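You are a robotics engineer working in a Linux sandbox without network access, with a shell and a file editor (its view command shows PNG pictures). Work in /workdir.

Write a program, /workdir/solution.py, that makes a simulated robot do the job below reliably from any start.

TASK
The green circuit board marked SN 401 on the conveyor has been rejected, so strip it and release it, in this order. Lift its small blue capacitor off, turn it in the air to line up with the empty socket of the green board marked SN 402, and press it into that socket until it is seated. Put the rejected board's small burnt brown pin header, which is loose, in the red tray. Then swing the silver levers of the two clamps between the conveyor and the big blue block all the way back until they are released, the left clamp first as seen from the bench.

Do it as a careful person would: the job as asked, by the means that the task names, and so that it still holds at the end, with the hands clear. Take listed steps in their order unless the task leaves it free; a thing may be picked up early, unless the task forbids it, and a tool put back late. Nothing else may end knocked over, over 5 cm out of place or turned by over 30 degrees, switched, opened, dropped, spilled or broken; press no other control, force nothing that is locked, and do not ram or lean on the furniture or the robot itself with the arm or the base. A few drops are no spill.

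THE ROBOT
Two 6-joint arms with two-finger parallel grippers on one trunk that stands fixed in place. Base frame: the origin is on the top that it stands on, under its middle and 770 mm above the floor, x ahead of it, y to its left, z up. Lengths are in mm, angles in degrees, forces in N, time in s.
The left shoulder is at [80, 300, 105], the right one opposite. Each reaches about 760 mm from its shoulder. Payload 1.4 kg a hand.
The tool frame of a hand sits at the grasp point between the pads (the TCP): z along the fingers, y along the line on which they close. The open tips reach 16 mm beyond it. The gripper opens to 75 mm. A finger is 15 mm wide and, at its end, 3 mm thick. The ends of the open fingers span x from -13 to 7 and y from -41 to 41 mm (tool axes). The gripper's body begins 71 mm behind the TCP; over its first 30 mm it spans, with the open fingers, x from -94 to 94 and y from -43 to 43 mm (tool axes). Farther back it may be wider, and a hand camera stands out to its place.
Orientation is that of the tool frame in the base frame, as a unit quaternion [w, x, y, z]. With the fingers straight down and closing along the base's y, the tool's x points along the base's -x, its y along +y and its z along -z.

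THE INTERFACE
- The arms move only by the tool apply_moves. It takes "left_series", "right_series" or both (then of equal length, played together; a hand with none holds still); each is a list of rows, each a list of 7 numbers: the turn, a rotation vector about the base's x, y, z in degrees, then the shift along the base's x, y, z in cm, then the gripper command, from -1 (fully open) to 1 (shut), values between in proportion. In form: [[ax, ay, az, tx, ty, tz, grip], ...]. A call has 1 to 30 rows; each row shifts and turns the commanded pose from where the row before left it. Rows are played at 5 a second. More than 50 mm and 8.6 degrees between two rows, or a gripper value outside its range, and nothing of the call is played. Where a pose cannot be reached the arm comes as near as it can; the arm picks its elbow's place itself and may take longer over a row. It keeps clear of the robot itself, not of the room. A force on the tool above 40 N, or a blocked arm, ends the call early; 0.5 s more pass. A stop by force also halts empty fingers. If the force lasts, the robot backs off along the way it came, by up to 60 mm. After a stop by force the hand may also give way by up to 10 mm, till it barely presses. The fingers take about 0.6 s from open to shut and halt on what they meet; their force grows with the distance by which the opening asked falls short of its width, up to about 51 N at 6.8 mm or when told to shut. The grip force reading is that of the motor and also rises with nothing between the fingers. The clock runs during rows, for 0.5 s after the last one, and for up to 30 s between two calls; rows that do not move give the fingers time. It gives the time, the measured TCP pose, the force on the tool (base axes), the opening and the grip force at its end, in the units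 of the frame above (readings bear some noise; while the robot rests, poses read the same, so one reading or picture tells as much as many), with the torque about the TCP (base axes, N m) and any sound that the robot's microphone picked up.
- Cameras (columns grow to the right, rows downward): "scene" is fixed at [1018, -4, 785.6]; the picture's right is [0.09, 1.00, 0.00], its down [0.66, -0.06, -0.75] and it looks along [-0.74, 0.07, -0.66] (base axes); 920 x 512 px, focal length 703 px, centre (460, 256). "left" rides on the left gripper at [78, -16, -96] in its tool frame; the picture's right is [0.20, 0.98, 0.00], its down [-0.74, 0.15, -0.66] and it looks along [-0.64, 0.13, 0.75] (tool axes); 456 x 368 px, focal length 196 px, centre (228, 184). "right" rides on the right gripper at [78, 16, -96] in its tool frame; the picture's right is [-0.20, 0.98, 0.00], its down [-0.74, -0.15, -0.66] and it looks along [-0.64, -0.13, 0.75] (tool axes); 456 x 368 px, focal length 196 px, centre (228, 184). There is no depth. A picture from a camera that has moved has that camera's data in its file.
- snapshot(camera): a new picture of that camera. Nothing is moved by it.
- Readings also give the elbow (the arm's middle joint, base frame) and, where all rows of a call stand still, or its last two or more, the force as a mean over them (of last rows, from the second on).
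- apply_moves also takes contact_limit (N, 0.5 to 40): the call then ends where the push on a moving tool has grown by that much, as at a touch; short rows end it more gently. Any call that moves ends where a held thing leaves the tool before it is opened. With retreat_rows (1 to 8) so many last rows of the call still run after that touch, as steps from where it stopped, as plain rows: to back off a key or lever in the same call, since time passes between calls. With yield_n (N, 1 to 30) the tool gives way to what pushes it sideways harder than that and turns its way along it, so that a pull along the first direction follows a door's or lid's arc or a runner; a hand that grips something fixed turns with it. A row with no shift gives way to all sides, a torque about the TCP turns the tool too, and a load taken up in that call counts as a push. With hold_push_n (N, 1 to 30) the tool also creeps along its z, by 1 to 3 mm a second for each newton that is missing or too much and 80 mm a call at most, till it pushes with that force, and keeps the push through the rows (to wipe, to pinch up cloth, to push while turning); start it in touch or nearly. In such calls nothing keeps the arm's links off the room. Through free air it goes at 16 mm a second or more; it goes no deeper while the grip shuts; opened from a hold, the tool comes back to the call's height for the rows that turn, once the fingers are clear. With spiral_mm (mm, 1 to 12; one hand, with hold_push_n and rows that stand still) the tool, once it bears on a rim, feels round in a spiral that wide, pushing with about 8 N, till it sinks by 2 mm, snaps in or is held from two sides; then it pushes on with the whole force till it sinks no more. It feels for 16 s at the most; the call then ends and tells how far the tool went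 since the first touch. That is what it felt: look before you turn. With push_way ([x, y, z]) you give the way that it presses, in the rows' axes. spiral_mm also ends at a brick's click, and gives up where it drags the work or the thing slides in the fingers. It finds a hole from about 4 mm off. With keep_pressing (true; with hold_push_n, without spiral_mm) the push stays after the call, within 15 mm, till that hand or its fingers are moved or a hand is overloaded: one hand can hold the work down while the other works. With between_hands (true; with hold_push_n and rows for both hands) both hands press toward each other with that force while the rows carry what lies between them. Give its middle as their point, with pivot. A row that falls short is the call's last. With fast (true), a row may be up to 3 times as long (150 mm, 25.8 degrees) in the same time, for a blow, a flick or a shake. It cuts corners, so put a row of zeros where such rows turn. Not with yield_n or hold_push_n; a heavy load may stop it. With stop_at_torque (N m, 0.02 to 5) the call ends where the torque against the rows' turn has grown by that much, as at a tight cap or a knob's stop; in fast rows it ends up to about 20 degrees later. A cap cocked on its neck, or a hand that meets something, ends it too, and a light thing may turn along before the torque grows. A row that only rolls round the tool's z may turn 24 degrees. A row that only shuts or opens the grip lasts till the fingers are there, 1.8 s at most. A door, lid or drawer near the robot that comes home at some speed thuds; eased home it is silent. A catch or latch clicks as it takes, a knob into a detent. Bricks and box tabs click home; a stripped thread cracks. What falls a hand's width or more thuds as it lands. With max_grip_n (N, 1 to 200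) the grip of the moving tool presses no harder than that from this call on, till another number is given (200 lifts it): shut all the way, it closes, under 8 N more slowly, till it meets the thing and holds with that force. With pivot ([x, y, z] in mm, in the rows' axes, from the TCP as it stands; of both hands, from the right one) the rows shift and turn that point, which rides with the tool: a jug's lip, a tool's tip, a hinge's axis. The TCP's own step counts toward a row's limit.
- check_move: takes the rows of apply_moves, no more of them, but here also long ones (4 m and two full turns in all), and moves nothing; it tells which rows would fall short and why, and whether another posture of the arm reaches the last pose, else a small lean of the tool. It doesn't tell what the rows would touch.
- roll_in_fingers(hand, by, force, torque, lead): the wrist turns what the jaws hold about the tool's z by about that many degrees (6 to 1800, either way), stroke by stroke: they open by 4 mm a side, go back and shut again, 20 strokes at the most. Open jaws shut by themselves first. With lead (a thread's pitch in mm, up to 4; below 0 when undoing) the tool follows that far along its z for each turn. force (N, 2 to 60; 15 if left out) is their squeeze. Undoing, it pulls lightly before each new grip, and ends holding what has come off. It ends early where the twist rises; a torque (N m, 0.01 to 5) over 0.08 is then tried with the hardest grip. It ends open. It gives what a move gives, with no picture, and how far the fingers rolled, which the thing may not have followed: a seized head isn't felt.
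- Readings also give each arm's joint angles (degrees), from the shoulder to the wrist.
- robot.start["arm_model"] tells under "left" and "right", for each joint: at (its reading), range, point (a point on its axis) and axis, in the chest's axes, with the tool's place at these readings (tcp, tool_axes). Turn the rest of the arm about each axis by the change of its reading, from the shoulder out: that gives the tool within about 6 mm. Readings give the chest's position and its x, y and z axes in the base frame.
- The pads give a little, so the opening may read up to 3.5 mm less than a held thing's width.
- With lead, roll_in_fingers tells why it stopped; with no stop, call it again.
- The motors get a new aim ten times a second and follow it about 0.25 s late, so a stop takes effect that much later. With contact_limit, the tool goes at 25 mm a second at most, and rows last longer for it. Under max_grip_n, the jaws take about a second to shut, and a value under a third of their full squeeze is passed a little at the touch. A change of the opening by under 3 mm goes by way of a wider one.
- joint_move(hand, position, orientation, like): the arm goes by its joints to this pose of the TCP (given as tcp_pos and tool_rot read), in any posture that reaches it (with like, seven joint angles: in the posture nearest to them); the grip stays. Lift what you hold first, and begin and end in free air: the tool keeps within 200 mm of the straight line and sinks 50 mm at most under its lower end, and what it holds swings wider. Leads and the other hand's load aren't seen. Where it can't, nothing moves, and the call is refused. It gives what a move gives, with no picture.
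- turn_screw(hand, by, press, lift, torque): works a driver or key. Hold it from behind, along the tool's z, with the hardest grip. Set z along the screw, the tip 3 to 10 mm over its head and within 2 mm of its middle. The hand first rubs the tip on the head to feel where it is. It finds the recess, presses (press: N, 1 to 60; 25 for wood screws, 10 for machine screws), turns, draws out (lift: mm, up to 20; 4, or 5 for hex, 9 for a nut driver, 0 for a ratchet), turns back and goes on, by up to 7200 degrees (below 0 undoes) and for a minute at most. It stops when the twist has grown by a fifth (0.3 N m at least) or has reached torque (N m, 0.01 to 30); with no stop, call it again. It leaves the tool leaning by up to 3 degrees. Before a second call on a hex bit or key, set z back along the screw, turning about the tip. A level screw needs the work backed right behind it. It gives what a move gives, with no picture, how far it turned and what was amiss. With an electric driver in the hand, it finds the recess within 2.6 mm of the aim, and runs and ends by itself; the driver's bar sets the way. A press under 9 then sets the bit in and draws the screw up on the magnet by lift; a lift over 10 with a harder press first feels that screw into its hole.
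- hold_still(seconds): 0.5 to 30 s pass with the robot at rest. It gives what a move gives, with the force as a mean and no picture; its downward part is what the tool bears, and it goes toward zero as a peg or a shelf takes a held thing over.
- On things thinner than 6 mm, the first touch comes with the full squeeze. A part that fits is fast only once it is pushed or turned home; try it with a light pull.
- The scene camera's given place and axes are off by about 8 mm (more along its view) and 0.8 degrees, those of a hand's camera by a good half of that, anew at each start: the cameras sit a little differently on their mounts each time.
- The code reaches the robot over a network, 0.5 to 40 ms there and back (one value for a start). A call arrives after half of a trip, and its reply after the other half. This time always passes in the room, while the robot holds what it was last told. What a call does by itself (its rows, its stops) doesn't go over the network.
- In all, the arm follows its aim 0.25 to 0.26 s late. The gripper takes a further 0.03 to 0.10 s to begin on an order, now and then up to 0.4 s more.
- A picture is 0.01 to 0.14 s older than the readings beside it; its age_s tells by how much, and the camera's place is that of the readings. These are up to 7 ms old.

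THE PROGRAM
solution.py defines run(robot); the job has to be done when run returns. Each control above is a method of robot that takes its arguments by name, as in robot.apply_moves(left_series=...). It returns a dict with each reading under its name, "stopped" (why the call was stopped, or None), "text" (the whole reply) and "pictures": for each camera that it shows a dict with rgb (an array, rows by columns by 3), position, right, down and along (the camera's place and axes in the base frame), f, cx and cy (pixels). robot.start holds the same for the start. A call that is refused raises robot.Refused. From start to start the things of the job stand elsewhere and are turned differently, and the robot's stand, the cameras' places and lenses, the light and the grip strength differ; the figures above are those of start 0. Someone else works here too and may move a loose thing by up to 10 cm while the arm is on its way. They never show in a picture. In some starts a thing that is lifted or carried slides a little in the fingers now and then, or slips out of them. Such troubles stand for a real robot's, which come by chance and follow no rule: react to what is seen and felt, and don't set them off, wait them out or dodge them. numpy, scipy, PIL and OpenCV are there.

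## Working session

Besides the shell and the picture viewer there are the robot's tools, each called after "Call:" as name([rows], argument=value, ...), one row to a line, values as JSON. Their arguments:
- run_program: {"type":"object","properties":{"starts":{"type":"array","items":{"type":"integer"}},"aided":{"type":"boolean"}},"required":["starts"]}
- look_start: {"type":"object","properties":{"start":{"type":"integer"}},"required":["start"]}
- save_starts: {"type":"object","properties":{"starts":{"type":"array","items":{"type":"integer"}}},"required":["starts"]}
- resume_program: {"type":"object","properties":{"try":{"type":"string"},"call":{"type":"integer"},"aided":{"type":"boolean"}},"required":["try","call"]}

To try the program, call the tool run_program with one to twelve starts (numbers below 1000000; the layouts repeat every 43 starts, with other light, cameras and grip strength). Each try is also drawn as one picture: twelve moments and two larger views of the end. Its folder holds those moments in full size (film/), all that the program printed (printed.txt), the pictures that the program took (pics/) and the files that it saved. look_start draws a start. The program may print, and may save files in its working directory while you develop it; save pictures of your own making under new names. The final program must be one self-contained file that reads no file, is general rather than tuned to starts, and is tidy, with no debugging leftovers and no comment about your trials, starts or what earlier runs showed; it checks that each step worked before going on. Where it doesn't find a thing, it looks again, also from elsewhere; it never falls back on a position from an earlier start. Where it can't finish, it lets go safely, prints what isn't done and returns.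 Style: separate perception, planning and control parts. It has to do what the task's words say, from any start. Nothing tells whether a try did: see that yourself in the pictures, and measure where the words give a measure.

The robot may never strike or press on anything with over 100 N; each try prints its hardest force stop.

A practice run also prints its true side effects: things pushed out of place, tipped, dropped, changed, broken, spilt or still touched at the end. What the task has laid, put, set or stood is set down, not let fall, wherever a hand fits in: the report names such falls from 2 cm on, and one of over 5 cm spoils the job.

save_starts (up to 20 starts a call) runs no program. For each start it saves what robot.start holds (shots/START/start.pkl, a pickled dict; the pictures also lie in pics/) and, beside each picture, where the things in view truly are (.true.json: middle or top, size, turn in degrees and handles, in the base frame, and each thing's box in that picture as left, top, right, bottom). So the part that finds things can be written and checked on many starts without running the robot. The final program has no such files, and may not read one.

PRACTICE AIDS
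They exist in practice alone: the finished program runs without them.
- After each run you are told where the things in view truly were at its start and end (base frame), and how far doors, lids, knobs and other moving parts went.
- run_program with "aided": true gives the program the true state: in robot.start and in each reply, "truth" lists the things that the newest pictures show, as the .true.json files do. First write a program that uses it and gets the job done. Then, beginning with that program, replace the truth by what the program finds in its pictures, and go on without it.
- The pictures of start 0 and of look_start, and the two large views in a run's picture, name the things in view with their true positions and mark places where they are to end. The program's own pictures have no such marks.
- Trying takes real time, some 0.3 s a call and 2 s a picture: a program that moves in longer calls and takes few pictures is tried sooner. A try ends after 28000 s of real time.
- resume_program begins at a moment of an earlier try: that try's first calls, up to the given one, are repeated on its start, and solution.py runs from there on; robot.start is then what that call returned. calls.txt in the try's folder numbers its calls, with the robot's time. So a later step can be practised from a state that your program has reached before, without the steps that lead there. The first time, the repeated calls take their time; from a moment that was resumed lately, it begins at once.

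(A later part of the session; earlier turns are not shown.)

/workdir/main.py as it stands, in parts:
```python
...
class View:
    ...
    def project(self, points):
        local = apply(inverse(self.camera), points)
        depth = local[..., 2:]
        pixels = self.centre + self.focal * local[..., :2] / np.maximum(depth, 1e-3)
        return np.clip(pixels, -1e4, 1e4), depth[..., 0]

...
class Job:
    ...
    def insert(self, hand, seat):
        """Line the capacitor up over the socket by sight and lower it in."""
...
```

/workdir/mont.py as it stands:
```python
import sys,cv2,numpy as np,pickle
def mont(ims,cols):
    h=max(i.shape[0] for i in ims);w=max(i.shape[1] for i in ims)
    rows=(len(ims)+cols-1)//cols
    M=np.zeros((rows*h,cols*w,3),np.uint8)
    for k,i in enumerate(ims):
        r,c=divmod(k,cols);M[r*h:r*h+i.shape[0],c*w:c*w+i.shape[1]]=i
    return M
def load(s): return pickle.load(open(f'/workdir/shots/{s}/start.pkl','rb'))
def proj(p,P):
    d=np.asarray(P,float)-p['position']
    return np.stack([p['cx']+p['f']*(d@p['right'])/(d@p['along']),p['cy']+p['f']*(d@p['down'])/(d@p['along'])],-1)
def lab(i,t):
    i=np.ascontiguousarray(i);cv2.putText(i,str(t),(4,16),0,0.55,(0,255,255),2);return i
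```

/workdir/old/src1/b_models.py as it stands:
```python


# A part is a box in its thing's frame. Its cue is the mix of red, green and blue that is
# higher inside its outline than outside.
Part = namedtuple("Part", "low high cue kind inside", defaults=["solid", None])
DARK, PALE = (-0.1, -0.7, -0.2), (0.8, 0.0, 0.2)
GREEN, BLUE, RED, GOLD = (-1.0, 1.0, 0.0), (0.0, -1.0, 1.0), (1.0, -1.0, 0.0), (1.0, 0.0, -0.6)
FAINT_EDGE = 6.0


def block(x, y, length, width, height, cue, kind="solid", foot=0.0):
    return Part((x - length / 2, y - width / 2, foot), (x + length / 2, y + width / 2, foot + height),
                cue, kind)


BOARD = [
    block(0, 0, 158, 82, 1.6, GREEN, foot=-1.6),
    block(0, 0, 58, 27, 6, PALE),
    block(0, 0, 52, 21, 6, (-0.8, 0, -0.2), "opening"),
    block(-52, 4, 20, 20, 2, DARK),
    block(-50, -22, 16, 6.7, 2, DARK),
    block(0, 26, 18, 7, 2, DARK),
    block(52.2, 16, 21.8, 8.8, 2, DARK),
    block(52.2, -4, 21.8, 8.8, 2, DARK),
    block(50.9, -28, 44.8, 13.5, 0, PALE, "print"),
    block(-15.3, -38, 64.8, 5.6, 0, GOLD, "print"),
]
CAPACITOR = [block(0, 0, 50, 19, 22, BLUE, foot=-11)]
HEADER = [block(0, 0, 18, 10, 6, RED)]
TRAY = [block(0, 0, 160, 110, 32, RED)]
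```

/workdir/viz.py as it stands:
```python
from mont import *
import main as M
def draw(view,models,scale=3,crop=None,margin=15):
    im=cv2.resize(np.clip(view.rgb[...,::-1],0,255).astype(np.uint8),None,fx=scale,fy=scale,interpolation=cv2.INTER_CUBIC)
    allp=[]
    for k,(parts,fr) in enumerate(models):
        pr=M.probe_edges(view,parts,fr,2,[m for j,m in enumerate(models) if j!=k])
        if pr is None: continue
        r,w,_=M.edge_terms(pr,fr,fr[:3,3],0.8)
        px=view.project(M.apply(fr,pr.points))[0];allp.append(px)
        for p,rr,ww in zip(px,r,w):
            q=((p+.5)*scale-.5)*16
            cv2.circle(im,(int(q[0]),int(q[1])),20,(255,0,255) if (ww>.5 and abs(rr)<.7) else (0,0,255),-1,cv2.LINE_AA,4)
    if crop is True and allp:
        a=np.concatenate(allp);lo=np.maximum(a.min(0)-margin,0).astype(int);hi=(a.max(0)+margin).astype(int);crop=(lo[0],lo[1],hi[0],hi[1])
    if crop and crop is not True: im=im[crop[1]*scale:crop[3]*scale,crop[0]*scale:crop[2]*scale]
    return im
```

```bash
cd /workdir && cut -c1-150 runs/019_start0/events.txt | head -150
```

```text
 10.2  overview 401[513.1 116.4 157. ]/-89.7 402[224.7 109.8   1.6]/53.2 tray[ 173.4 -166.8    0. ]/150.0 capacitor[508.  117.6 168. ]/132.7
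 10.2  locate capacitor
 10.2   prepare l
 23.9    mount fit 0.83 n74 [ 0.4  0.5 -0.5]/-0.0
 26.2      reg 402 0.89 n450 [ 0.  -0.1 -0.3 -3.5 -0.7 -0.  -1. ]
 26.2    observe 402 v2 [264.4 123.6   1.7]/50.4
 31.8      reg 402 0.91 n471 [ 0.   0.3 -0.7 -3.7 -0.6 -1.7 -0.4]
 31.8    observe 402 v3 [263.4 119.6   1.3]/52.1
 34.7     reg 401 0.64 n197 [-0.  -0.5 -0.4 -3.1  0.  -2.1 -0.2]
 34.7   observe capacitor v4 [548.3 123.6 169.2]/130.9
 34.7  pick l capacitor w18 t38
 38.9     reg 401 0.75 n357 [-0.  -0.  -0.6 -3.4 -0.3 -2.1  0.3]
 38.9   observe capacitor v5 [543.5 124.3 174.7]/131.4
 41.1     reg 401 0.79 n413 [-0.   0.2 -0.8 -3.3 -0.  -1.7  0.7]
 41.1   observe capacitor v6 [543.7 121.6 174.9]/130.9
 43.4   settled [-1.1 -0.6 -1.2]
 44.3   shut 18.1
 46.4  deliver l
 51.8     reg 402 0.89 n395 [-0.  -0.  -0.6 -3.6 -0.7 -1.9 -0.4]
 51.8   observe 402 v7 [259.  119.9   1.5]/52.0
 51.8   held fit 0.92 n69 [ 3.8  0.1 14.7]/1.2 [-169.8   -1.2   57.9]
 51.8   insert l [ 0.  0. 11.]/0.0
 53.7      reg 402 0.77 n416 [-0.   0.  -0.4 -3.8 -0.8 -2.   0.8]
 53.7    observe 402 v8 [260.5 119.2   1.3]/52.1
 53.7    held fit 0.91 n69 [ 4.2 -0.1 14.2]/1.5 [-169.6   -1.6   58.3]
 55.7      reg 402 0.76 n394 [-0.   0.  -0.3 -4.  -0.8 -2.   1.5]
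 55.7    observe 402 v9 [260.7 119.2   1.2]/52.2
 55.7    held fit 0.90 n69 [ 4.7 -0.2 13.5]/1.4 [-169.7   -1.5   58.4]
 57.3    settled [ 0.2  0.1 -0.2]
 59.4    nudge -11.3 [-0.2 -0.   3.4] [263.1 121.8  26.5] [1.3 1.  7.9]
 61.1    let go [262.8 122.   26.6]/53.2
 63.2  locate capacitor
 63.2   prepare l
 67.3     reg 402 0.89 n401 [-0.  -0.1 -0.4 -3.8 -0.6 -2.   0. ]
 67.3   observe capacitor v10 [260.9 119.7  13.2]/52.5
 67.3  press l
 68.7   shut 0.0
 70.2     reg 402 0.89 n438 [-0.  -0.1 -0.3 -3.8 -0.6 -2.   0.2]
 70.2   observe 402 v11 [261.2 119.7   1.8]/52.4
 73.2   settled [-1.3 -0.3 -0.1]
 75.2   nudge -10.0 [-1.4 -0.7  1.2] [262.6 117.3  39.9] [ 1.  -1.5  4.6]
 75.9   nudge -1.5 [-1.5 -0.6  2.2] [262.5 117.4  39.4] [ 1.2 -2.3  8.8]
 76.6   nudge -1.5 [-1.5 -0.5  3.4] [262.6 117.5  39.2] [ 0.6 -2.2 13.1]
 77.3   nudge -1.5 [-1.5 -0.3  4.7] [262.6 117.7  39. ] [ 1.3 -1.4 17. ]
 78.0   nudge -1.5 [-1.9 -0.7  6. ] [262.2 117.2  38.7] [-0.9  0.5 20.5]
 80.0  measure_seat l
 82.6     reg 402 0.85 n391 [-0.  -0.  -0.4 -3.7 -0.6 -1.9  0. ]
 82.6   observe 402 v12 [262.  118.9   1.6]/52.3
 86.5     reg 402 0.90 n389 [-0.  -0.2 -0.3 -3.7 -0.6 -2.2  0. ]
 86.5   observe 402 v13 [260.6 118.5   1.6]/52.9
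 86.5  seat [-0.1  0.4 -0.1] [-0.1 -0.1  0.6]
 91.0  overview tray[ 173.5 -166.7    0. ]/148.0
 91.0  locate header
 91.0   prepare l
 95.7     reg 401 0.85 n398 [-0.   0.  -0.3 -3.8 -0.5 -2.4  1.2]
 95.7   observe header v15 [514.1 124.3 159.4]/90.7
 95.7  pick l header w18 t32
 99.2     reg 401 0.79 n334 [ 0.  -0.  -0.2 -3.8 -0.4 -2.3  1.5]
 99.2   observe header v16 [515.7 125.3 159.1]/93.9
101.3     reg 401 0.76 n347 [ 0.   0.  -0.2 -3.8 -0.4 -2.2  1.6]
101.3   observe header v17 [513.2 125.7 159.8]/109.7
103.8   TROUBLE the burnt pin header is not where it was
103.8  locate header
103.8   prepare l
105.9     reg 401 0.73 n278 [ 0.   0.  -0.2 -3.8 -0.4 -2.3  1.8]
105.9   observe header v18 NOT SEEN
105.9   prepare l
108.9     reg 401 0.64 n171 [-0.   0.4  0.2 -4.6 -0.5 -2.7  5.6]
108.9   observe header v19 [520.6 118.  156.4]/101.5
108.9  pick l header w18 t34
114.4     reg 401 0.74 n322 [-0.   0.3  0.1 -4.5 -0.4 -2.7  5.1]
114.4   observe header v20 [516.3 121.8 159.1]/97.0
116.5     reg 401 0.76 n354 [-0.   0.3  0.  -4.3 -0.4 -2.7  4.7]
116.5   observe header v21 [516.1 123.6 159.6]/93.8
118.5   settled [0.2 0.2 0.2]
119.4   shut 16.8
121.5  deliver l
127.2   observe tray v22 [ 211. -157.    0.]/148.0
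127.2   set_down l [ 211.  -157.     7.5]/-32.0 tray
129.7    observe tray v23 [ 210.9 -156.5    0. ]/148.0
133.2    let go [ 213.1 -155.4   24.9]/57.8
135.3  locate header
135.3   prepare l
138.4   observe header v24 [ 206.7 -158.3    5.6]/-33.5
138.4  locate tray l
138.4   prepare l
140.4   observe tray v25 [ 207.6 -153.6    0. ]/148.0
140.4  release left
140.4   locate 401 l
140.4    prepare l
145.1      reg 401 0.77 n355 [-0.   0.3  0.  -4.3 -0.4 -2.8  4.7]
145.1    observe 401 v26 [545.9 125.  158. ]/-89.5
148.0     reg 401 False [-0.   0.3  0.  -4.3 -0.4 -2.8  4.7]
148.0   lever left v27 True 1.00 n14 57.8 [-0.  -1.2  0. ] [58.0]
148.0   swing_lever l left left t54 [-12.1 -12.1]
150.2      reg 401 False [-0.   0.3  0.  -4.3 -0.4 -2.8  4.7]
150.2    lever left v28 True 1.00 n14 56.2 [ 0.1 -2.9 -0.2] [58.0]
153.3    settled [ 0.3 -0.5  0.1]
154.2    shut 5.7
165.5     reg 401 0.92 n241 [-0.   0.1 -0.3 -4.  -0.5 -2.6  1.3]
165.5   lever left v29 True 1.00 n18 0.0 [-0.7 -0.7 -0.3] [-0.0]
165.5  release right
165.5   locate 401 l
165.5    prepare l
170.2      reg 401 0.83 n394 [-0.   0.1 -0.3 -4.  -0.5 -2.8  1.4]
170.2    observe 401 v30 [544.5 124.6 157.3]/-89.7
173.1     reg 401 False [-0.   0.1 -0.3 -4.  -0.5 -2.8  1.4]
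173.1   lever right v31 True 1.00 n14 58.0 [-0.2 -3.1  0.3] [58.0]
173.1   swing_lever l right left t62 [ -8.3 -23.3]
175.3      reg 401 False [-0.   0.1 -0.3 -4.  -0.5 -2.8  1.4]
175.3    lever right v32 True 1.00 n12 56.6 [-0.3 -2.8  0.2] [58.0]
177.9    settled [-1.2 -0.6  0.4]
178.8    shut 5.7
191.1     reg 401 False [-0.   0.1 -0.3 -4.  -0.5 -2.8  1.4]
191.1   lever right v33 True 1.00 n18 0.0 [0.7 0.8 0.4] [0.7]
191.1  withdraw
```

View /workdir/runs/019_start0/film.png

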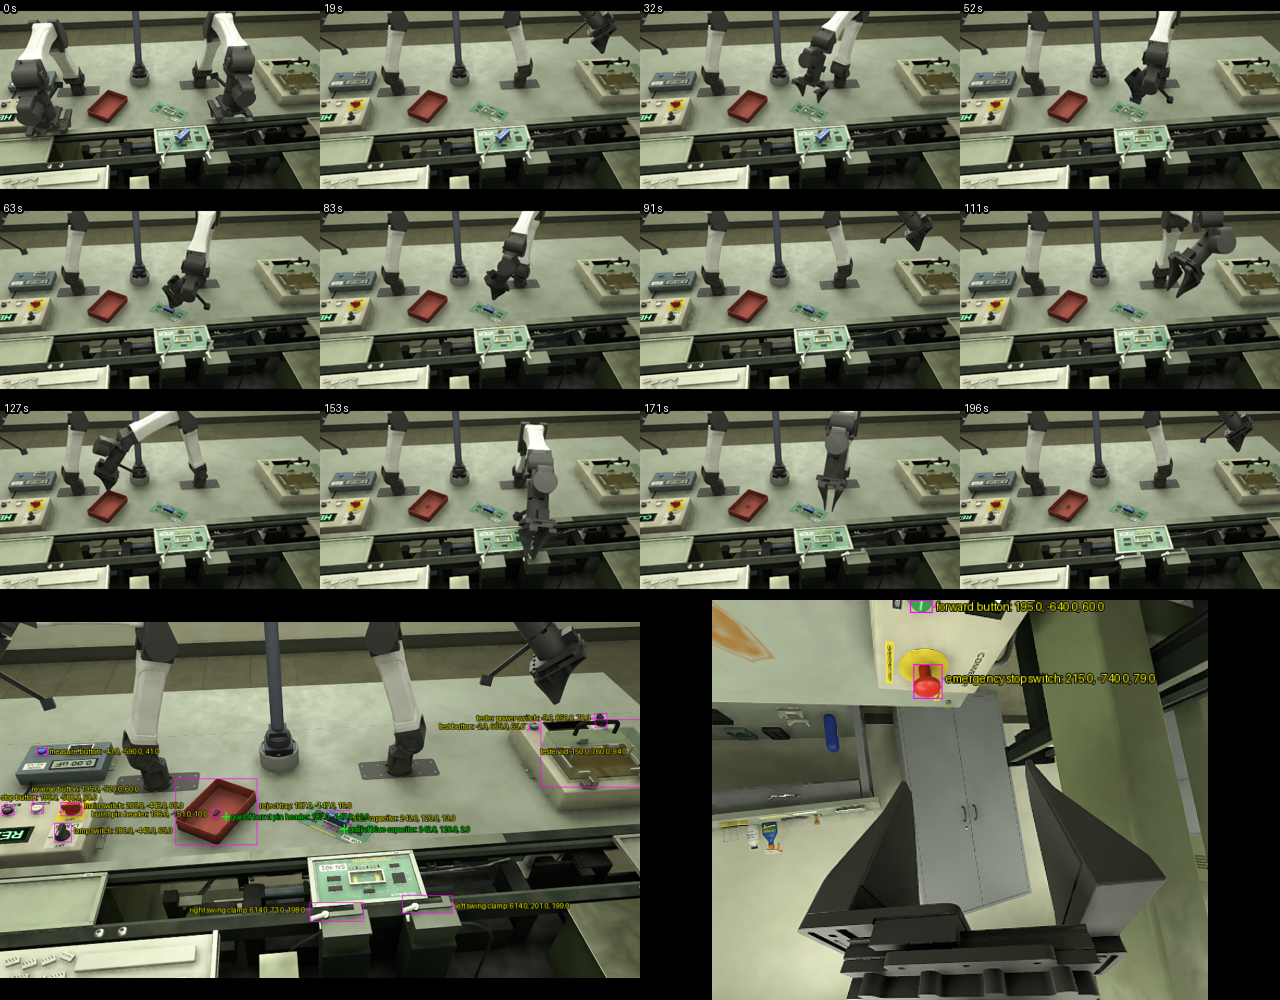

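```bash
cd /workdir && export OMP_NUM_THREADS=1; cat > show.py <<'E'
"""show.py RUN idx,idx [thing] : logged views with model overlays"""
from viz import *
import glob
def rundir(a):
    return sorted(glob.glob('runs/*'))[-1] if a=='-' else sorted(glob.glob('runs/*%s'%a))[-1]
def loadlog(a):
    L=pickle.load(open(rundir(a)+'/log.pkl','rb'))
    for e in L: e['view'].rgb=e['view'].rgb.astype(np.float32)
    return L
TH={t.name.split()[-1]:t for t in (M.REJECTED,M.SPARE,M.TRAY,M.CAPACITOR,M.HEADER)}
if __name__=='__main__':
    L=loadlog(sys.argv[1]);ims=[];th=sys.argv[3] if len(sys.argv)>3 else None
    for i in map(int,sys.argv[2].split(',')):
        e=L[i];v=e['view'];P=e.get('places',{})
        if th in P:
            c=v.project(P[th][:3,3])[0].astype(int);r=30 if th=='header' else 60;k=180//r
            im=draw(v,[(TH[th].parts,P[th])],k,(max(c[0]-r,0),max(c[1]-r,0),c[0]+r,c[1]+r))[::-1,::-1]
        elif e['side']=='scene': im=cv2.resize(v.rgb[...,::-1].astype(np.uint8),None,fx=.5,fy=.5,interpolation=cv2.INTER_AREA)
        else: im=v.rgb[::-1,::-1,::-1].astype(np.uint8)
        ims.append(lab(im,i))
    cv2.imwrite('v/m.png',mont(ims,min(len(ims),4)))
E
python show.py - 15,16,17,18,19,20,21,24 header; python - <<'E'
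import sys;sys.path.insert(0,'/workdir')
from show import *
for i,e in enumerate(loadlog('-')):
    t=[a['centre'] for a in e['truth'] or [] if a['name']=='reject tray']
    if t: print(i,e['t'],t[0],end='; ')
E
```

```text
0 10.2 [192.0, -149.0, 16.0]; 1 23.9 [192.0, -149.0, 16.0]; 2 26.2 [192.0, -149.0, 16.0]; 3 31.8 [192.0, -149.0, 16.0]; 4 34.7 [192.0, -149.0, 16.0]; 5 38.9 [192.0, -149.0, 16.0]; 6 41.1 [192.0, -149.0, 16.0]; 7 51.8 [192.0, -149.0, 16.0]; 8 53.7 [192.0, -149.0, 16.0]; 9 55.7 [192.0, -149.0, 16.0]; 10 67.3 [192.0, -149.0, 16.0]; 11 70.2 [192.0, -149.0, 16.0]; 12 82.6 [192.0, -149.0, 16.0]; 13 86.5 [192.0, -149.0, 16.0]; 14 91.0 [192.0, -149.0, 16.0]; 15 95.7 [192.0, -149.0, 16.0]; 16 99.2 [192.0, -149.0, 16.0]; 17 101.3 [192.0, -149.0, 16.0]; 18 105.9 [192.0, -149.0, 16.0]; 19 108.9 [192.0, -149.0, 16.0]; 20 114.4 [192.0, -149.0, 16.0]; 21 116.5 [192.0, -149.0, 16.0]; 22 127.2 [192.0, -149.0, 16.0]; 23 129.7 [192.0, -149.0, 16.0]; 24 138.4 [187.0, -147.0, 16.0]; 25 140.4 [187.0, -147.0, 16.0]; 26 145.1 [187.0, -147.0, 16.0]; 27 148.0 [187.0, -147.0, 16.0]; 28 150.2 [187.0, -147.0, 16.0]; 29 165.5 [187.0, -147.0, 16.0]; 30 170.2 [187.0, -147.0, 16.0]; 31 173.1 [187.0, -147.0, 16.0]; 32 175.3 [187.0, -147.0, 16.0]; 33 191.1 [187.0, -147.0, 16.0]; 
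```

View /workdir/v/m.png

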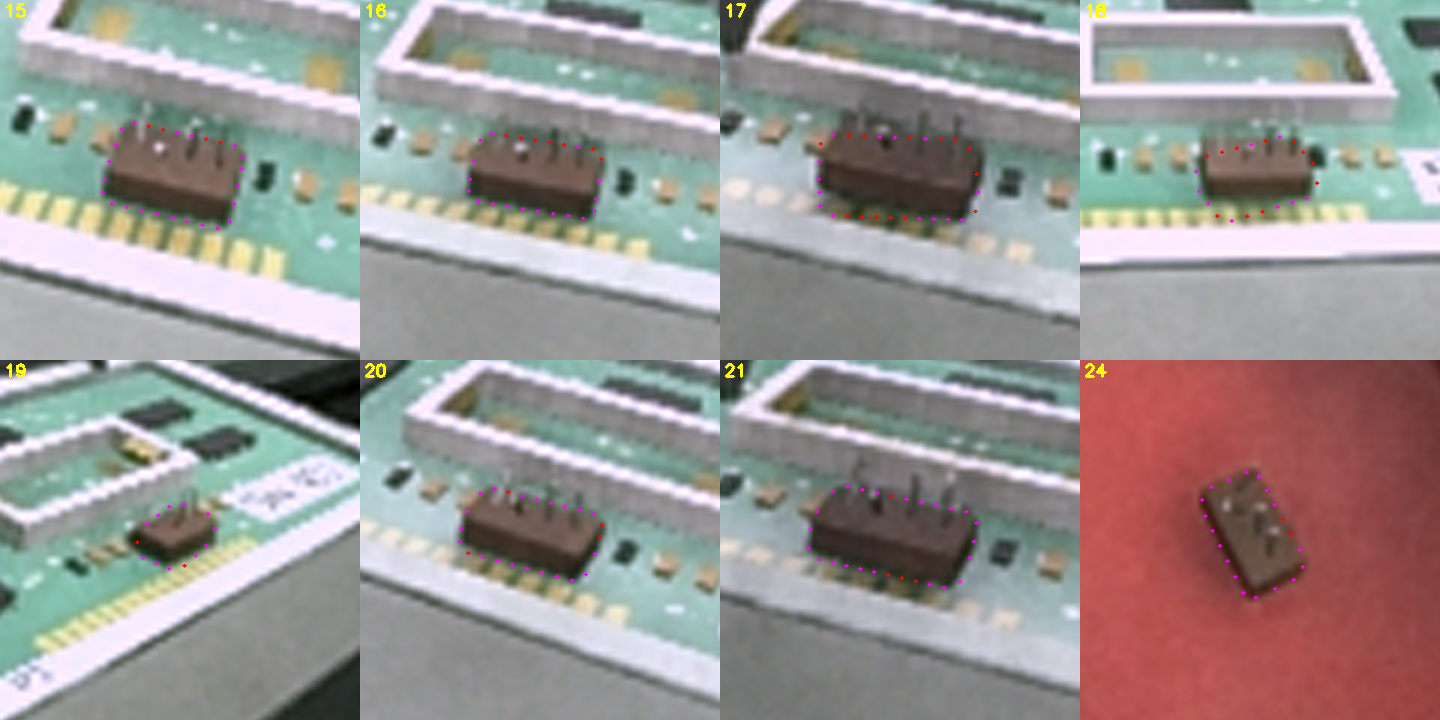

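```bash
cd /workdir; ls; wc -l src/*.py main.py; cat build.sh; cat harness.py; cat dev_solution.py
```

```text
__pycache__
armerr.pkl
armerr.py
armerr.txt
ba.py
build.sh
cams007.pkl
dev.py
dev_solution.py
exp.py
fing.pkl
fing.py
harness.py
kin.py
later
main.py
mont.py
old
pics
rej_scene.pkl
runs
shots
show.py
showlog.py
solution.py
src
start0
summ.py
sweep.py
t1.py
t10.py
t11.py
t12.py
t13.py
t14.py
t15.py
t16.py
t17.py
t2.py
t3.py
t4.py
t5.py
t6.py
t7.py
t8.py
t9.py
truth.py
v
viz.py
    82 src/a_geometry.py
    86 src/b_models.py
   198 src/c_fit.py
    80 src/d_search.py
    57 src/e_fingers.py
   102 src/f_shapes.py
   124 src/g_cell.py
    71 src/k_chain.py
   122 src/l_room.py
   175 src/m_plans.py
   151 src/p_hand.py
   150 src/q_rig.py
   330 src/r_job.py
  1728 main.py
  3456 total
cd /workdir; cat src/*.py > main.py
"""dev only: wraps main.py, logs views/truth/events"""
import sys,os,pickle,time,functools,traceback
sys.path.insert(0,'/workdir')
import numpy as np
import main as M
np.set_printoptions(precision=1,suppress=True,linewidth=200)
LOG=[];EV=open('events.txt','w');S=dict(t=0,truth=None,job=None,depth=0)
def ev(*a): print('%5.1f'%S['t'],' '*S['depth'],*a,file=EV,flush=True)
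def things(r):
    t=r.get('truth')
    if t is None: return None
    return t['things'] if isinstance(t,dict) else t
class Proxy:
    def __init__(s,r): s.r=r;s.start=r.start;s.Refused=r.Refused
    def apply_moves(s,**k):
        r=s.r.apply_moves(**k);S['t']=r.get('time',S['t'])
        for key in r:
            if 'sound' in key and r[key]: ev('SOUND',r[key])
            if 'reach' in key or 'clear' in key: ev('NOTE',key,r[key])
        if r['stopped']: ev('STOP',r['stopped'])
        return r
    def snapshot(s,**k):
        r=s.r.snapshot(**k);S['truth']=things(r);return r
def short(a):
    if isinstance(a,M.Hand): return a.side[0]
    if isinstance(a,M.Thing): return a.name.split()[-1]
    if isinstance(a,M.Grasp): return 'w%.0f t%.0f'%(a.width,np.degrees(np.arccos(-a.tool[2,2])))
    if isinstance(a,M.Swing): return '%s t%d %s'%(a.side,a.tilt,np.array(a.headings))
    if isinstance(a,np.ndarray) and a.shape==(4,4): return '%s/%.1f'%(a[:3,3],M.yaw_of(a))
    if isinstance(a,M.Fit): return 'fit %.2f n%d %s'%(a.support,a.count,short(a.pose) if a.pose is not None else None)
    if isinstance(a,M.View): return 'v%s'%getattr(a,'n','')
    if isinstance(a,list): return ','.join(short(x) for x in a)
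    if callable(a): return ''
    return str(a)
def trace(cls,name,before=True,after=None):
    f=getattr(cls,name)
    @functools.wraps(f)
    def g(s,*a,**k):
        if before: ev(name,*[short(x) for x in a])
        S['depth']+=before
        try: r=f(s,*a,**k)
        except M.Trouble as t:
            if not getattr(t,'told',0): ev('TROUBLE',t);t.told=1
            raise
        finally: S['depth']-=before
        if after: after(s,r,*a)
        return r
    setattr(cls,name,g)
for n in 'pick deliver stop_over set_down insert press release swing_lever withdraw'.split(): trace(M.Job,n)
trace(M.Job,'measure_seat',True,lambda s,r,*a:ev('seat',r[:3,3],M.turn_of(r)))
trace(M.Job,'let_go',False,lambda s,r,h:ev('let go',short(h.tool)))
trace(M.Job,'watch_load',False,lambda s,r,h,v:ev('held',short(S['held']),M.turn_of(h.load.held)))
for n in 'locate prepare'.split(): trace(M.Rig,n)
trace(M.Rig,'overview',False,lambda s,r,*a:ev('overview',*[short(t)+short(s.cell.places[t]) for t in r]))
def seen(s,r,h,t,*a):
    ev('observe',short(t),'v%d'%(len(LOG)-1),short(s.cell.places[t]) if r else 'NOT SEEN');LOG[-1]['places']={k.name.split()[-1]:v for k,v in s.cell.places.items()}
trace(M.Rig,'observe',False,seen)
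trace(M.Rig,'register',False,lambda s,r,h,v,b,*a:ev('  reg',short(b),r and '%.2f n%d'%(S['fit'].support,S['fit'].count),h.errors))
def lev(s,r,v,c):
    ev('lever',c,short(v),r,'%.2f n%d'%(S['lev'].support,S['lev'].count),'%.1f'%s.swings[c],np.subtract(s.pivots[c],M.PIVOTS[c]),[t.get('now') for t in S['truth'] or [] if t['name']==c+' swing clamp']);LOG[-1]['places']={k.name.split()[-1]:v for k,v in s.places.items()}
trace(M.Cell,'read_lever',False,lev)
trace(M.Hand,'settle',False,lambda s,r,t,*a:ev('settled',(s.tool-t)[:3,3]))
trace(M.Hand,'set_opening',False,lambda s,r,o:o==0 and ev('shut',s.opening))
def nudged(s,r,d,*a):
    if abs(d[2])>1.4 and not d[0]: ev('nudge %.1f'%d[2],(s.tool-s.goal)[:3,3],s.tool[:3,3],s.force)
trace(M.Hand,'nudge',False,nudged)
def keep(name,key,cond=lambda *a:True):
    f=getattr(M,name)
    def g(*a,**k):
        r=f(*a,**k)
        if cond(*a): S[key]=r
        return r
    setattr(M,name,g)
keep('fit_held','held');keep('find_lever','lev');keep('fit_model','fit',lambda v,p,*a:p is M.BOARD);keep('search_board','fit')
ff=M.fit_fingers
def fit_fingers(*a): r=ff(*a);ev('mount',short(r));return r
M.fit_fingers=fit_fingers
def log(v,**k):
    v.n=len(LOG);LOG.append(dict(view=v,truth=S['truth'],t=S['t'],**k))
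trace(M.Hand,'look',False,lambda s,v:log(v,hand=s,side=s.side,opening=s.opening,mount=s.mount,load=s.load and (s.load.thing.name,s.load.held)))
trace(M.Rig,'scene_view',False,lambda s,v:log(v,side='scene'))
def run(robot):
    t=time.process_time()
    try: M.run(Proxy(robot))
    except Exception: print(traceback.format_exc()[-900:])
    finally:
        for e in LOG: e.pop('hand',0);e['view'].rgb=np.clip(e['view'].rgb,0,255).astype(np.uint8)
        pickle.dump(LOG,open('log.pkl','wb'));print('sim %.0fs cpu %.0fs views %d'%(S['t'],time.process_time()-t,len(LOG)))
import sys
sys.path.insert(0,'/workdir')
from harness import run
```

```bash
cd /workdir; cat src/a_geometry.py src/b_models.py src/c_fit.py src/d_search.py
```

```text
"""Strips the rejected board SN 401 and releases its clamps.

The capacitor goes into the socket of SN 402, the burnt header into the red tray, and then
the left and the right clamp lever are swung back. Models of the things are fitted to the
pictures, and each sighting of a board also corrects the arm's own errors.

Poses are 4 x 4 matrices, lengths are in mm, angles in degrees.
"""
import copy
import itertools
from collections import namedtuple
from dataclasses import dataclass

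import cv2
import numpy as np
from scipy.optimize import least_squares
from scipy.spatial.transform import Rotation

# ======================================================================================
# Geometry
# ======================================================================================


def turn(vector):
    """Rotation matrix of a rotation vector."""
    return Rotation.from_rotvec(np.radians(vector)).as_matrix()


def turn_of(matrix):
    """Rotation vector of a rotation matrix."""
    return np.degrees(Rotation.from_matrix(matrix[:3, :3]).as_rotvec())


def pose(position=(0, 0, 0), rotation=None):
    result = np.eye(4)
    result[:3, 3] = position
    if rotation is not None:
        result[:3, :3] = rotation
    return result


def flat_pose(position, yaw=0.0):
    return pose(position, turn([0, 0, yaw]))


def raised(frame, height):
    return pose([0, 0, height]) @ frame


def inverse(frame):
    return np.linalg.inv(frame)


def apply(frame, points):
    return np.asarray(points, float) @ frame[:3, :3].T + frame[:3, 3]


def bearing(vector):
    return float(np.degrees(np.arctan2(vector[1], vector[0])))


def yaw_of(frame):
    return bearing(frame[:3, 0])


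def wrap(angle, period=360.0):
    return (angle + period / 2) % period - period / 2


def unit(vectors):
    return vectors / np.maximum(np.linalg.norm(vectors, axis=-1, keepdims=True), 1e-9)


def blend(first, second, share):
    """The pose that lies a share of the way from one pose to another."""
    rotation = turn(share * turn_of(second @ inverse(first))) @ first[:3, :3]
    return pose(first[:3, 3] + share * (second - first)[:3, 3], rotation)


def apart(first, second):
    """How far two poses differ, a degree counting as a millimetre."""
    return np.linalg.norm(np.r_[(second - first)[:3, 3], turn_of(second @ inverse(first))])


# ======================================================================================
# Models: the shapes and colours of the things
# ======================================================================================

# A part is a box, a line or a rod in its thing's frame. Its cue is the mix of red, green and
# blue that is higher inside its outline than outside.
Part = namedtuple("Part", "low high cue kind inside", defaults=[None, "solid", None])
DARK, PALE = (-0.1, -0.7, -0.2), (0.8, 0.0, 0.2)
GREEN, BLUE, RED, GOLD = (-1.0, 1.0, 0.0), (0.0, -1.0, 1.0), (1.0, -1.0, 0.0), (1.0, 0.0, -0.6)


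def block(x, y, length, width, height, cue=None, kind="solid", foot=0.0):
    return Part((x - length / 2, y - width / 2, foot), (x + length / 2, y + width / 2, foot + height),
                cue, kind)


def corners_of(part):
    return np.array(list(itertools.product(*zip(part.low, part.high))), float)


def tint(rgb, cue):
    """How strongly a colour shows, whatever the brightness."""
    return rgb @ np.array(cue, np.float32) / (rgb.max(-1) + 25)


def is_blue(rgb):
    return (tint(rgb, (-0.5, -0.5, 1)) > 0.2) & (tint(rgb, BLUE) > 0.12)


def is_red(rgb):
    return tint(rgb, (1, -0.6, -0.4)) > 0.27


def is_brown(rgb):
    redness = tint(rgb, RED)
    return (redness > 0.02) & (redness < 0.36) & (tint(rgb, (1, 0, -1)) > 0.07) & (rgb[..., 1] < 105)


@dataclass(eq=False)
class Thing:
    """Something to look for. Its first part is its body; a stance is a way to rest on a surface."""
    name: str
    parts: list
    colour: object = None
    stances: tuple = (np.eye(4),)

    @property
    def corners(self):
        return corners_of(self.parts[0])


BOARD_THICKNESS, SOCKET_HEIGHT, CONVEYOR_HEIGHT, TRAY_FLOOR = 1.6, 6.0, 157.0, 3.0
BOARD = [
    block(0, 0, 158, 82, BOARD_THICKNESS, GREEN, foot=-BOARD_THICKNESS),
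    block(0, 0, 58, 27, SOCKET_HEIGHT, PALE),
    block(0, 0, 52, 21, SOCKET_HEIGHT, (-0.8, 0, -0.2), "opening"),
    block(-52, 4, 20, 20, 2, DARK),
    block(-50, -22, 16, 6.7, 2, DARK),
    block(0, 26, 18, 7, 2, DARK),
    block(52.2, 16, 21.8, 8.8, 2, DARK),
    block(52.2, -4, 21.8, 8.8, 2, DARK),
    block(50.9, -28, 44.8, 13.5, 0, PALE, "print"),
    block(-15.3, -38, 64.8, 5.6, 0, GOLD, "print"),
]
REJECTED = Thing("the board SN 401", BOARD)
SPARE = Thing("the board SN 402", BOARD)
TRAY = Thing("the red tray", [block(0, 0, 160, 110, 32, RED)], is_red)
HEADER = Thing("the burnt pin header", [block(0, 0, 17.5, 9.8, 4.8, (-0.3, -0.6, -0.1), foot=-2.5)],
               is_brown, (pose([0, 0, 2.5]),))
SEAT = pose([0, 0, 11])
CAPACITOR = Thing(
    "the capacitor",
    [block(0, 0, 48.4, 18.3, 21.3, BLUE, foot=-10.5)]
    + [block(end, 0, 1, 10, 12.4, (0, 1, -1), foot=-11) for end in (-24.5, 24.5)],
    is_blue, (SEAT, raised(SEAT, SOCKET_HEIGHT)))

# The station's frame lies on the rejected board, with x pointing away from the bench. A clamp
# turns about its pivot there, from CLAMPED down to zero, which is released.
STATION = flat_pose((0, 0, 0), 90)
BENCH_EDGE = -170.0
PIVOTS = {"left": (93, 52, 45.5), "right": (93, -75, 43.5)}
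CLAMPED = 58.0
ROD = turn([0, 0, -CLAMPED]) @ [0.87, 0, 0.49]
LEVER = [Part(5 * ROD, 26 * ROD, PALE, "rod", 3.4)]


# ======================================================================================
# Perception
# ======================================================================================

FAINT_EDGE = 6.0


def balance(rgb):
    """Take out the colour cast, going by the pale surfaces, most of which are grey."""
    colours = rgb[::4, ::4].reshape(-1, 3)
    light = colours.sum(1)
    pale = (light > np.percentile(light, 55)) & (colours.max(1) < 250)
    pale &= np.ptp(colours, axis=1) < 0.25 * colours.max(1)
    if pale.sum() < 100:
        return rgb
    return rgb / np.median(3 * colours[pale] / light[pale, None], axis=0)


class View:
    """A picture and the pose of its camera (x right, y down, z along)."""

    def __init__(self, picture):
        self.rgb = balance(np.asarray(picture["rgb"], np.float32))
        axes = np.array([picture["right"], picture["down"], picture["along"]], float).T
        self.camera = pose(picture["position"], Rotation.from_matrix(axes).as_matrix())
        self.focal = float(picture["f"])
        self.centre = np.array([picture["cx"], picture["cy"]], float) - 0.5
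        self.usable = np.ones(self.rgb.shape[:2], np.uint8)

    def project(self, points):
        local = apply(inverse(self.camera), points)
        depth = local[..., 2:]
        pixels = self.centre + self.focal * local[..., :2] / np.maximum(depth, 1e-3)
        return np.clip(pixels, -1e4, 1e4), depth[..., 0]

    def ground(self, pixel, height):
        """Where the ray through a pixel meets a level plane; far away if it points above it."""
        ray = self.camera[:3, :3] @ np.r_[(pixel - self.centre) / self.focal, 1]
        return self.camera[:3, 3] + ray * (self.camera[2, 3] - height) / max(-ray[2], 1e-3)

    def within(self, frame):
        """The same view with its camera given in another frame."""
        view = copy.copy(self)
        view.camera = inverse(frame) @ self.camera
        return view

    def sample(self, image, pixels):
        pixels = np.asarray(pixels, np.float32)
        return cv2.remap(image, pixels, None, cv2.INTER_LINEAR, borderMode=cv2.BORDER_REPLICATE)

    def shows(self, pixels, depth, margin=2):
        height, width = self.usable.shape
        inside = (depth > 10) & np.all(
            (pixels >= margin) & (pixels <= [width - 1 - margin, height - 1 - margin]), -1)
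        index = np.where(inside[..., None], np.rint(pixels), 0).astype(int)
        return inside & (self.usable[index[..., 1], index[..., 0]] > 0)


def outline(part, eye):
    """The edges of a part that stand out from a viewpoint: (start, end, point inside)."""
    low, high = np.array(part.low, float), np.array(part.high, float)
    if part.kind == "line":
        yield low, high, np.array(part.inside, float)
        return
    middle = (low + high) / 2
    if part.kind == "rod":
        flank = part.inside * unit(np.cross(high - low, middle - eye))
        yield from ((low + side, high + side, middle) for side in (flank, -flank))
        return
    facing = [(eye[i] < low[i], eye[i] > high[i]) for i in range(3)]
    for along in range(3):
        if high[along] == low[along]:
            continue
        first, second = (i for i in range(3) if i != along)
        for side, other in itertools.product((0, 1), repeat=2):
            on_top = second == 2 and other == 1
            if part.kind == "solid":
                wanted = facing[first][side] != facing[second][other]
            elif part.kind == "opening":
                wanted = on_top and facing[first][side]
            else:
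                wanted = on_top
            if wanted:
                start, end, inside = low.copy(), high.copy(), middle.copy()
                start[first] = end[first] = (low, high)[side][first]
                start[second] = end[second] = (low, high)[other][second]
                if part.kind != "solid":
                    inside[2] = high[2]
                yield start, end, inside


def hidden(points, eye, parts):
    """Which points lie behind one of the solid parts."""
    ray = points - eye
    ray[np.abs(ray) < 1e-9] = 1e-9
    result = np.zeros(len(points), bool)
    for part in parts:
        if part.kind == "solid":
            low = (np.array(part.low) + 0.2 - eye) / ray
            high = (np.array(part.high) - 0.2 - eye) / ray
            enter, leave = np.minimum(low, high).max(1), np.maximum(low, high).min(1)
            result |= (enter < leave) & (enter > 0) & (enter < 1)
    return result


Probes = namedtuple("Probes", "view points normals offsets response part")
Fit = namedtuple("Fit", "pose support count spread")


def probe_edges(view, parts, frame, reach, blockers):
    """Look across the expected edges of a model, `reach` pixels to either side."""
    eye = apply(inverse(frame), view.camera[:3, 3])
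    points, tangents, insides, owners = [], [], [], []
    for index, part in enumerate(parts):
        for start, end, inside in outline(part, eye):
            ends, depth = view.project(apply(frame, [start, end]))
            length = np.linalg.norm(ends[1] - ends[0]) if depth.min() > 10 else 300
            count = int(min(length / 2.5, 60))
            if count < 1:
                continue
            margin = max(0.08, min(0.4, 1.5 / length))
            steps = np.linspace(margin, 1 - margin, count) if count > 1 else np.array([0.5])
            points.append(start + steps[:, None] * (end - start))
            tangents += [unit(end - start)] * count
            insides += [inside] * count
            owners += [index] * count
    if not points:
        return None
    points, owners = np.concatenate(points), np.array(owners)
    pixels, depth = view.project(apply(frame, points))
    keep = view.shows(pixels, depth) & ~hidden(points, eye, parts)
    for other_parts, other in blockers:
        into = inverse(other) @ frame
        keep &= ~hidden(apply(into, points), apply(into, eye), other_parts)
    if keep.sum() < 3:
        return None
    points, pixels, depth, owners = points[keep], pixels[keep], depth[keep], owners[keep]
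    along = unit(view.project(apply(frame, points + np.array(tangents)[keep]))[0] - pixels)
    normals = along[:, ::-1] * [1, -1]
    inward = view.project(apply(frame, points + 0.1 * (np.array(insides)[keep] - points)))[0]
    normals *= np.where(np.sum((inward - pixels) * normals, 1) < 0, -1, 1)[:, None]

    steps = np.arange(-reach - 2, reach + 2.01, 0.5)
    line = pixels[:, None] + steps[:, None] * normals[:, None]
    colours = sum(view.sample(view.rgb, line + k * along[:, None]) for k in (-1, 0, 1)) / 3
    cues = np.array([part.cue for part in parts], np.float32)[owners]
    profile = np.einsum("nmc,nc->nm", colours, cues)
    slope = cv2.filter2D(profile, -1, np.array([[-1, -2, -2, 0, 2, 2, 1]], np.float32) / 10)
    slope = np.maximum(slope[:, 4:-4], 0) ** 2
    slope *= view.shows(line[:, 4:-4], depth[:, None], margin=1)
    response = slope / (slope.max(1, keepdims=True) + FAINT_EDGE ** 2)
    offsets = steps[4:-4] + np.sum(pixels * normals, 1)[:, None]
    return Probes(view, points, normals, offsets, response, owners)


def edge_terms(probes, frame, pivot, width):
    """Residuals, weights and derivatives of the probed edges at a pose."""
    view = probes.view
    world = apply(frame, probes.points)
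    pixels, depth = view.project(world)
    gaps = probes.offsets - np.sum(pixels * probes.normals, 1)[:, None]
    pull = probes.response * np.exp(-0.5 * (gaps / width) ** 2)
    mass = pull.sum(1)
    residual = (pull * gaps).sum(1) / (mass + 1e-9) * (1 + min(0.7, 0.5 / width ** 2))
    weight = mass ** 2 / (mass ** 2 + 1)
    lean = -np.sum((pixels - view.centre) * probes.normals, 1) / view.focal
    rate = (np.c_[probes.normals, lean] * (view.focal / depth)[:, None]) @ view.camera[:3, :3].T
    return residual, weight, np.c_[rate, np.radians(np.cross(world - pivot, rate))]


def fit_model(views, parts, guess, doubt, reach=6, pivot=None, blockers=(), start=None):
    """Refine the pose of a model on the edges in one or more views.

    `doubt` is how far the guess may be off: along x, y, z and about x, y, z at `pivot`.
    The result tells the share of edges that were met, their number and the doubt left.
    """
    pivot = guess[:3, 3] if pivot is None else np.asarray(pivot, float)
    prior = np.diag(1 / np.asarray(doubt, float) ** 2)
    frame = guess if start is None else start
    widths = [reach / 1.5 ** k for k in range(1, 9) if reach / 1.5 ** k > 1.1] + [1.0, 0.8, 0.8]
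    for width in widths:
        probed = [probe_edges(view, parts, frame, np.ceil(2.5 * width), blockers) for view in views]
        probed = [probes for probes in probed if probes is not None]
        if not probed:
            return Fit(guess, 0.0, 0, np.asarray(doubt, float))
        for _ in range(4):
            terms = [edge_terms(probes, frame, pivot, width) for probes in probed]
            residual, weight, rates = (np.concatenate(term) for term in zip(*terms))
            weighted = rates.T * weight / (1.2 * width) ** 2
            moved = frame @ inverse(guess)
            drift = np.r_[apply(moved, pivot) - pivot, turn_of(moved)]
            information = weighted @ rates + prior
            step = np.linalg.solve(information, weighted @ residual - prior @ drift)
            frame = pose(pivot + step[:3], turn(step[3:])) @ pose(-pivot) @ frame
    met = (weight > 0.5) & (np.abs(residual) < 0.7)
    return Fit(frame, float(met.mean()), int(met.sum()), np.sqrt(np.diag(np.linalg.inv(information))))


Plan = namedtuple("Plan", "rgb seen corner cell")


def plan_view(view, height, low, high, cell):
    """The picture laid onto a level plane, between two corners; x runs along the columns."""
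    xs, ys = np.meshgrid(np.arange(low[0], high[0], cell), np.arange(low[1], high[1], cell))
    pixels, depth = view.project(np.stack([xs, ys, np.full(xs.shape, float(height))], -1))
    seen = view.shows(pixels, depth, margin=1)
    grain = cell * view.focal / np.median(depth[seen]) if seen.any() else 1
    smooth = cv2.GaussianBlur(view.rgb, (0, 0), max(0.4, 0.35 * grain))
    return Plan(view.sample(smooth, pixels), seen, np.array(low, float), cell)


def paint(patches, yaw, cell, radius):
    """A turned pattern of (part, value) patches on a ground of zero."""
    fine = 4
    size = 2 * radius + 1
    canvas = np.zeros((size * fine, size * fine), np.float32)
    for part, value in patches:
        (x0, y0, _), (x1, y1, _) = part.low, part.high
        corners = apply(flat_pose((0, 0, 0), yaw), [[x0, y0, 0], [x1, y0, 0], [x1, y1, 0], [x0, y1, 0]])
        corners = (corners[:, :2] / cell + radius + 0.5) * fine - 0.5
        cv2.fillConvexPoly(canvas, np.rint(corners * 16).astype(np.int32), float(value), shift=4)
    return cv2.resize(canvas, (size, size), interpolation=cv2.INTER_AREA)


def match_pattern(plan, layers, yaws, height, count):
    """The likeliest poses of a pattern. Each layer is an image of the plan and its patches."""
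    extent = max(np.hypot(*part.high[:2]) for _, patches in layers for part, _ in patches)
    radius = int(extent / plan.cell) + 1
    best = np.full(plan.seen.shape, -np.inf, np.float32)
    best_yaw = np.zeros(plan.seen.shape)
    for yaw in yaws:
        score = 0
        for image, patches in layers:
            pattern = paint(patches, yaw, plan.cell, radius)
            score = score + cv2.filter2D(image * plan.seen, -1, pattern / np.abs(pattern).sum(),
                                         borderType=cv2.BORDER_CONSTANT)
        best_yaw[score > best] = yaw
        best = np.maximum(best, score)
    found = []
    for _ in range(count):
        row, column = np.unravel_index(np.argmax(best), best.shape)
        place = plan.corner + plan.cell * np.array([column, row])
        found.append((float(best[row, column]), flat_pose([*place, height], best_yaw[row, column])))
        cv2.circle(best, (int(column), int(row)), max(2, radius // 4), -np.inf, -1)
    return found


def board_guesses(view, height, low, high, yaws):
    """Places where a board may lie, by its pattern of dark and pale parts and by its green."""
    plan = plan_view(view, height, low, high, 2.5)
    green = np.clip((tint(plan.rgb, (-0.8, 1, -0.2)) - 0.03) / 0.1, 0, 1)
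    light = np.log(plan.rgb @ np.array([0.4, 0.5, 0.1], np.float32) + 20)
    relief = (light - cv2.medianBlur((40 * light).astype(np.uint8), 15) / np.float32(40)) * plan.seen
    relief = np.clip(relief / (np.sqrt(cv2.GaussianBlur(relief ** 2, (0, 0), 8)) + 0.05), -1.5, 1.5)
    shape = [(block(0, 0, 182, 106, 0, GREEN), -1), (BOARD[0], 1)] + [(part, 0) for part in BOARD[1:]]
    marks = [(part._replace(low=np.subtract(part.low, 4), high=np.add(part.high, 4)), 0.4)
             for part in BOARD if part.cue == DARK]
    marks += [(part, {DARK: -1, PALE: 0.7, GOLD: 0.3}.get(part.cue, 0)) for part in BOARD[1:]]
    guesses = match_pattern(plan, [(green, shape), (relief, marks)], yaws, height, 3)
    return [guess for score, guess in guesses if score > 0.15]


def search_board(view, height, near, radius, yaws, pivot, blockers=()):
    """The best fit of a board within a radius of a place, allowing for a misplaced camera."""
    doubt = [20, 20, 12, 4, 4, 5]
    across = unit(np.cross([0, 0, 1], view.camera[:3, 2]))
    best = Fit(None, 0.0, 0, None)
    for pitch, rise in ((0, 0), (4, 0), (-4, 0), (0, -12), (0, 12), (4, -12), (-4, 12), (4, 12), (-4, -12)):
        error = pose(np.add(pivot, [0, 0, rise]), turn(across * pitch)) @ pose(-np.asarray(pivot))
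        trial = view.within(inverse(error))
        for guess in board_guesses(trial, height, near[:2] - radius - 90, near[:2] + radius + 90, yaws):
            fit = fit_model([view], BOARD, guess, doubt, 7, pivot, blockers, inverse(error) @ guess)
            best = max(best, fit, key=lambda fit: fit.support * fit.count)
        if best.support > 0.6 and best.count > 100:
            break
    return best
```

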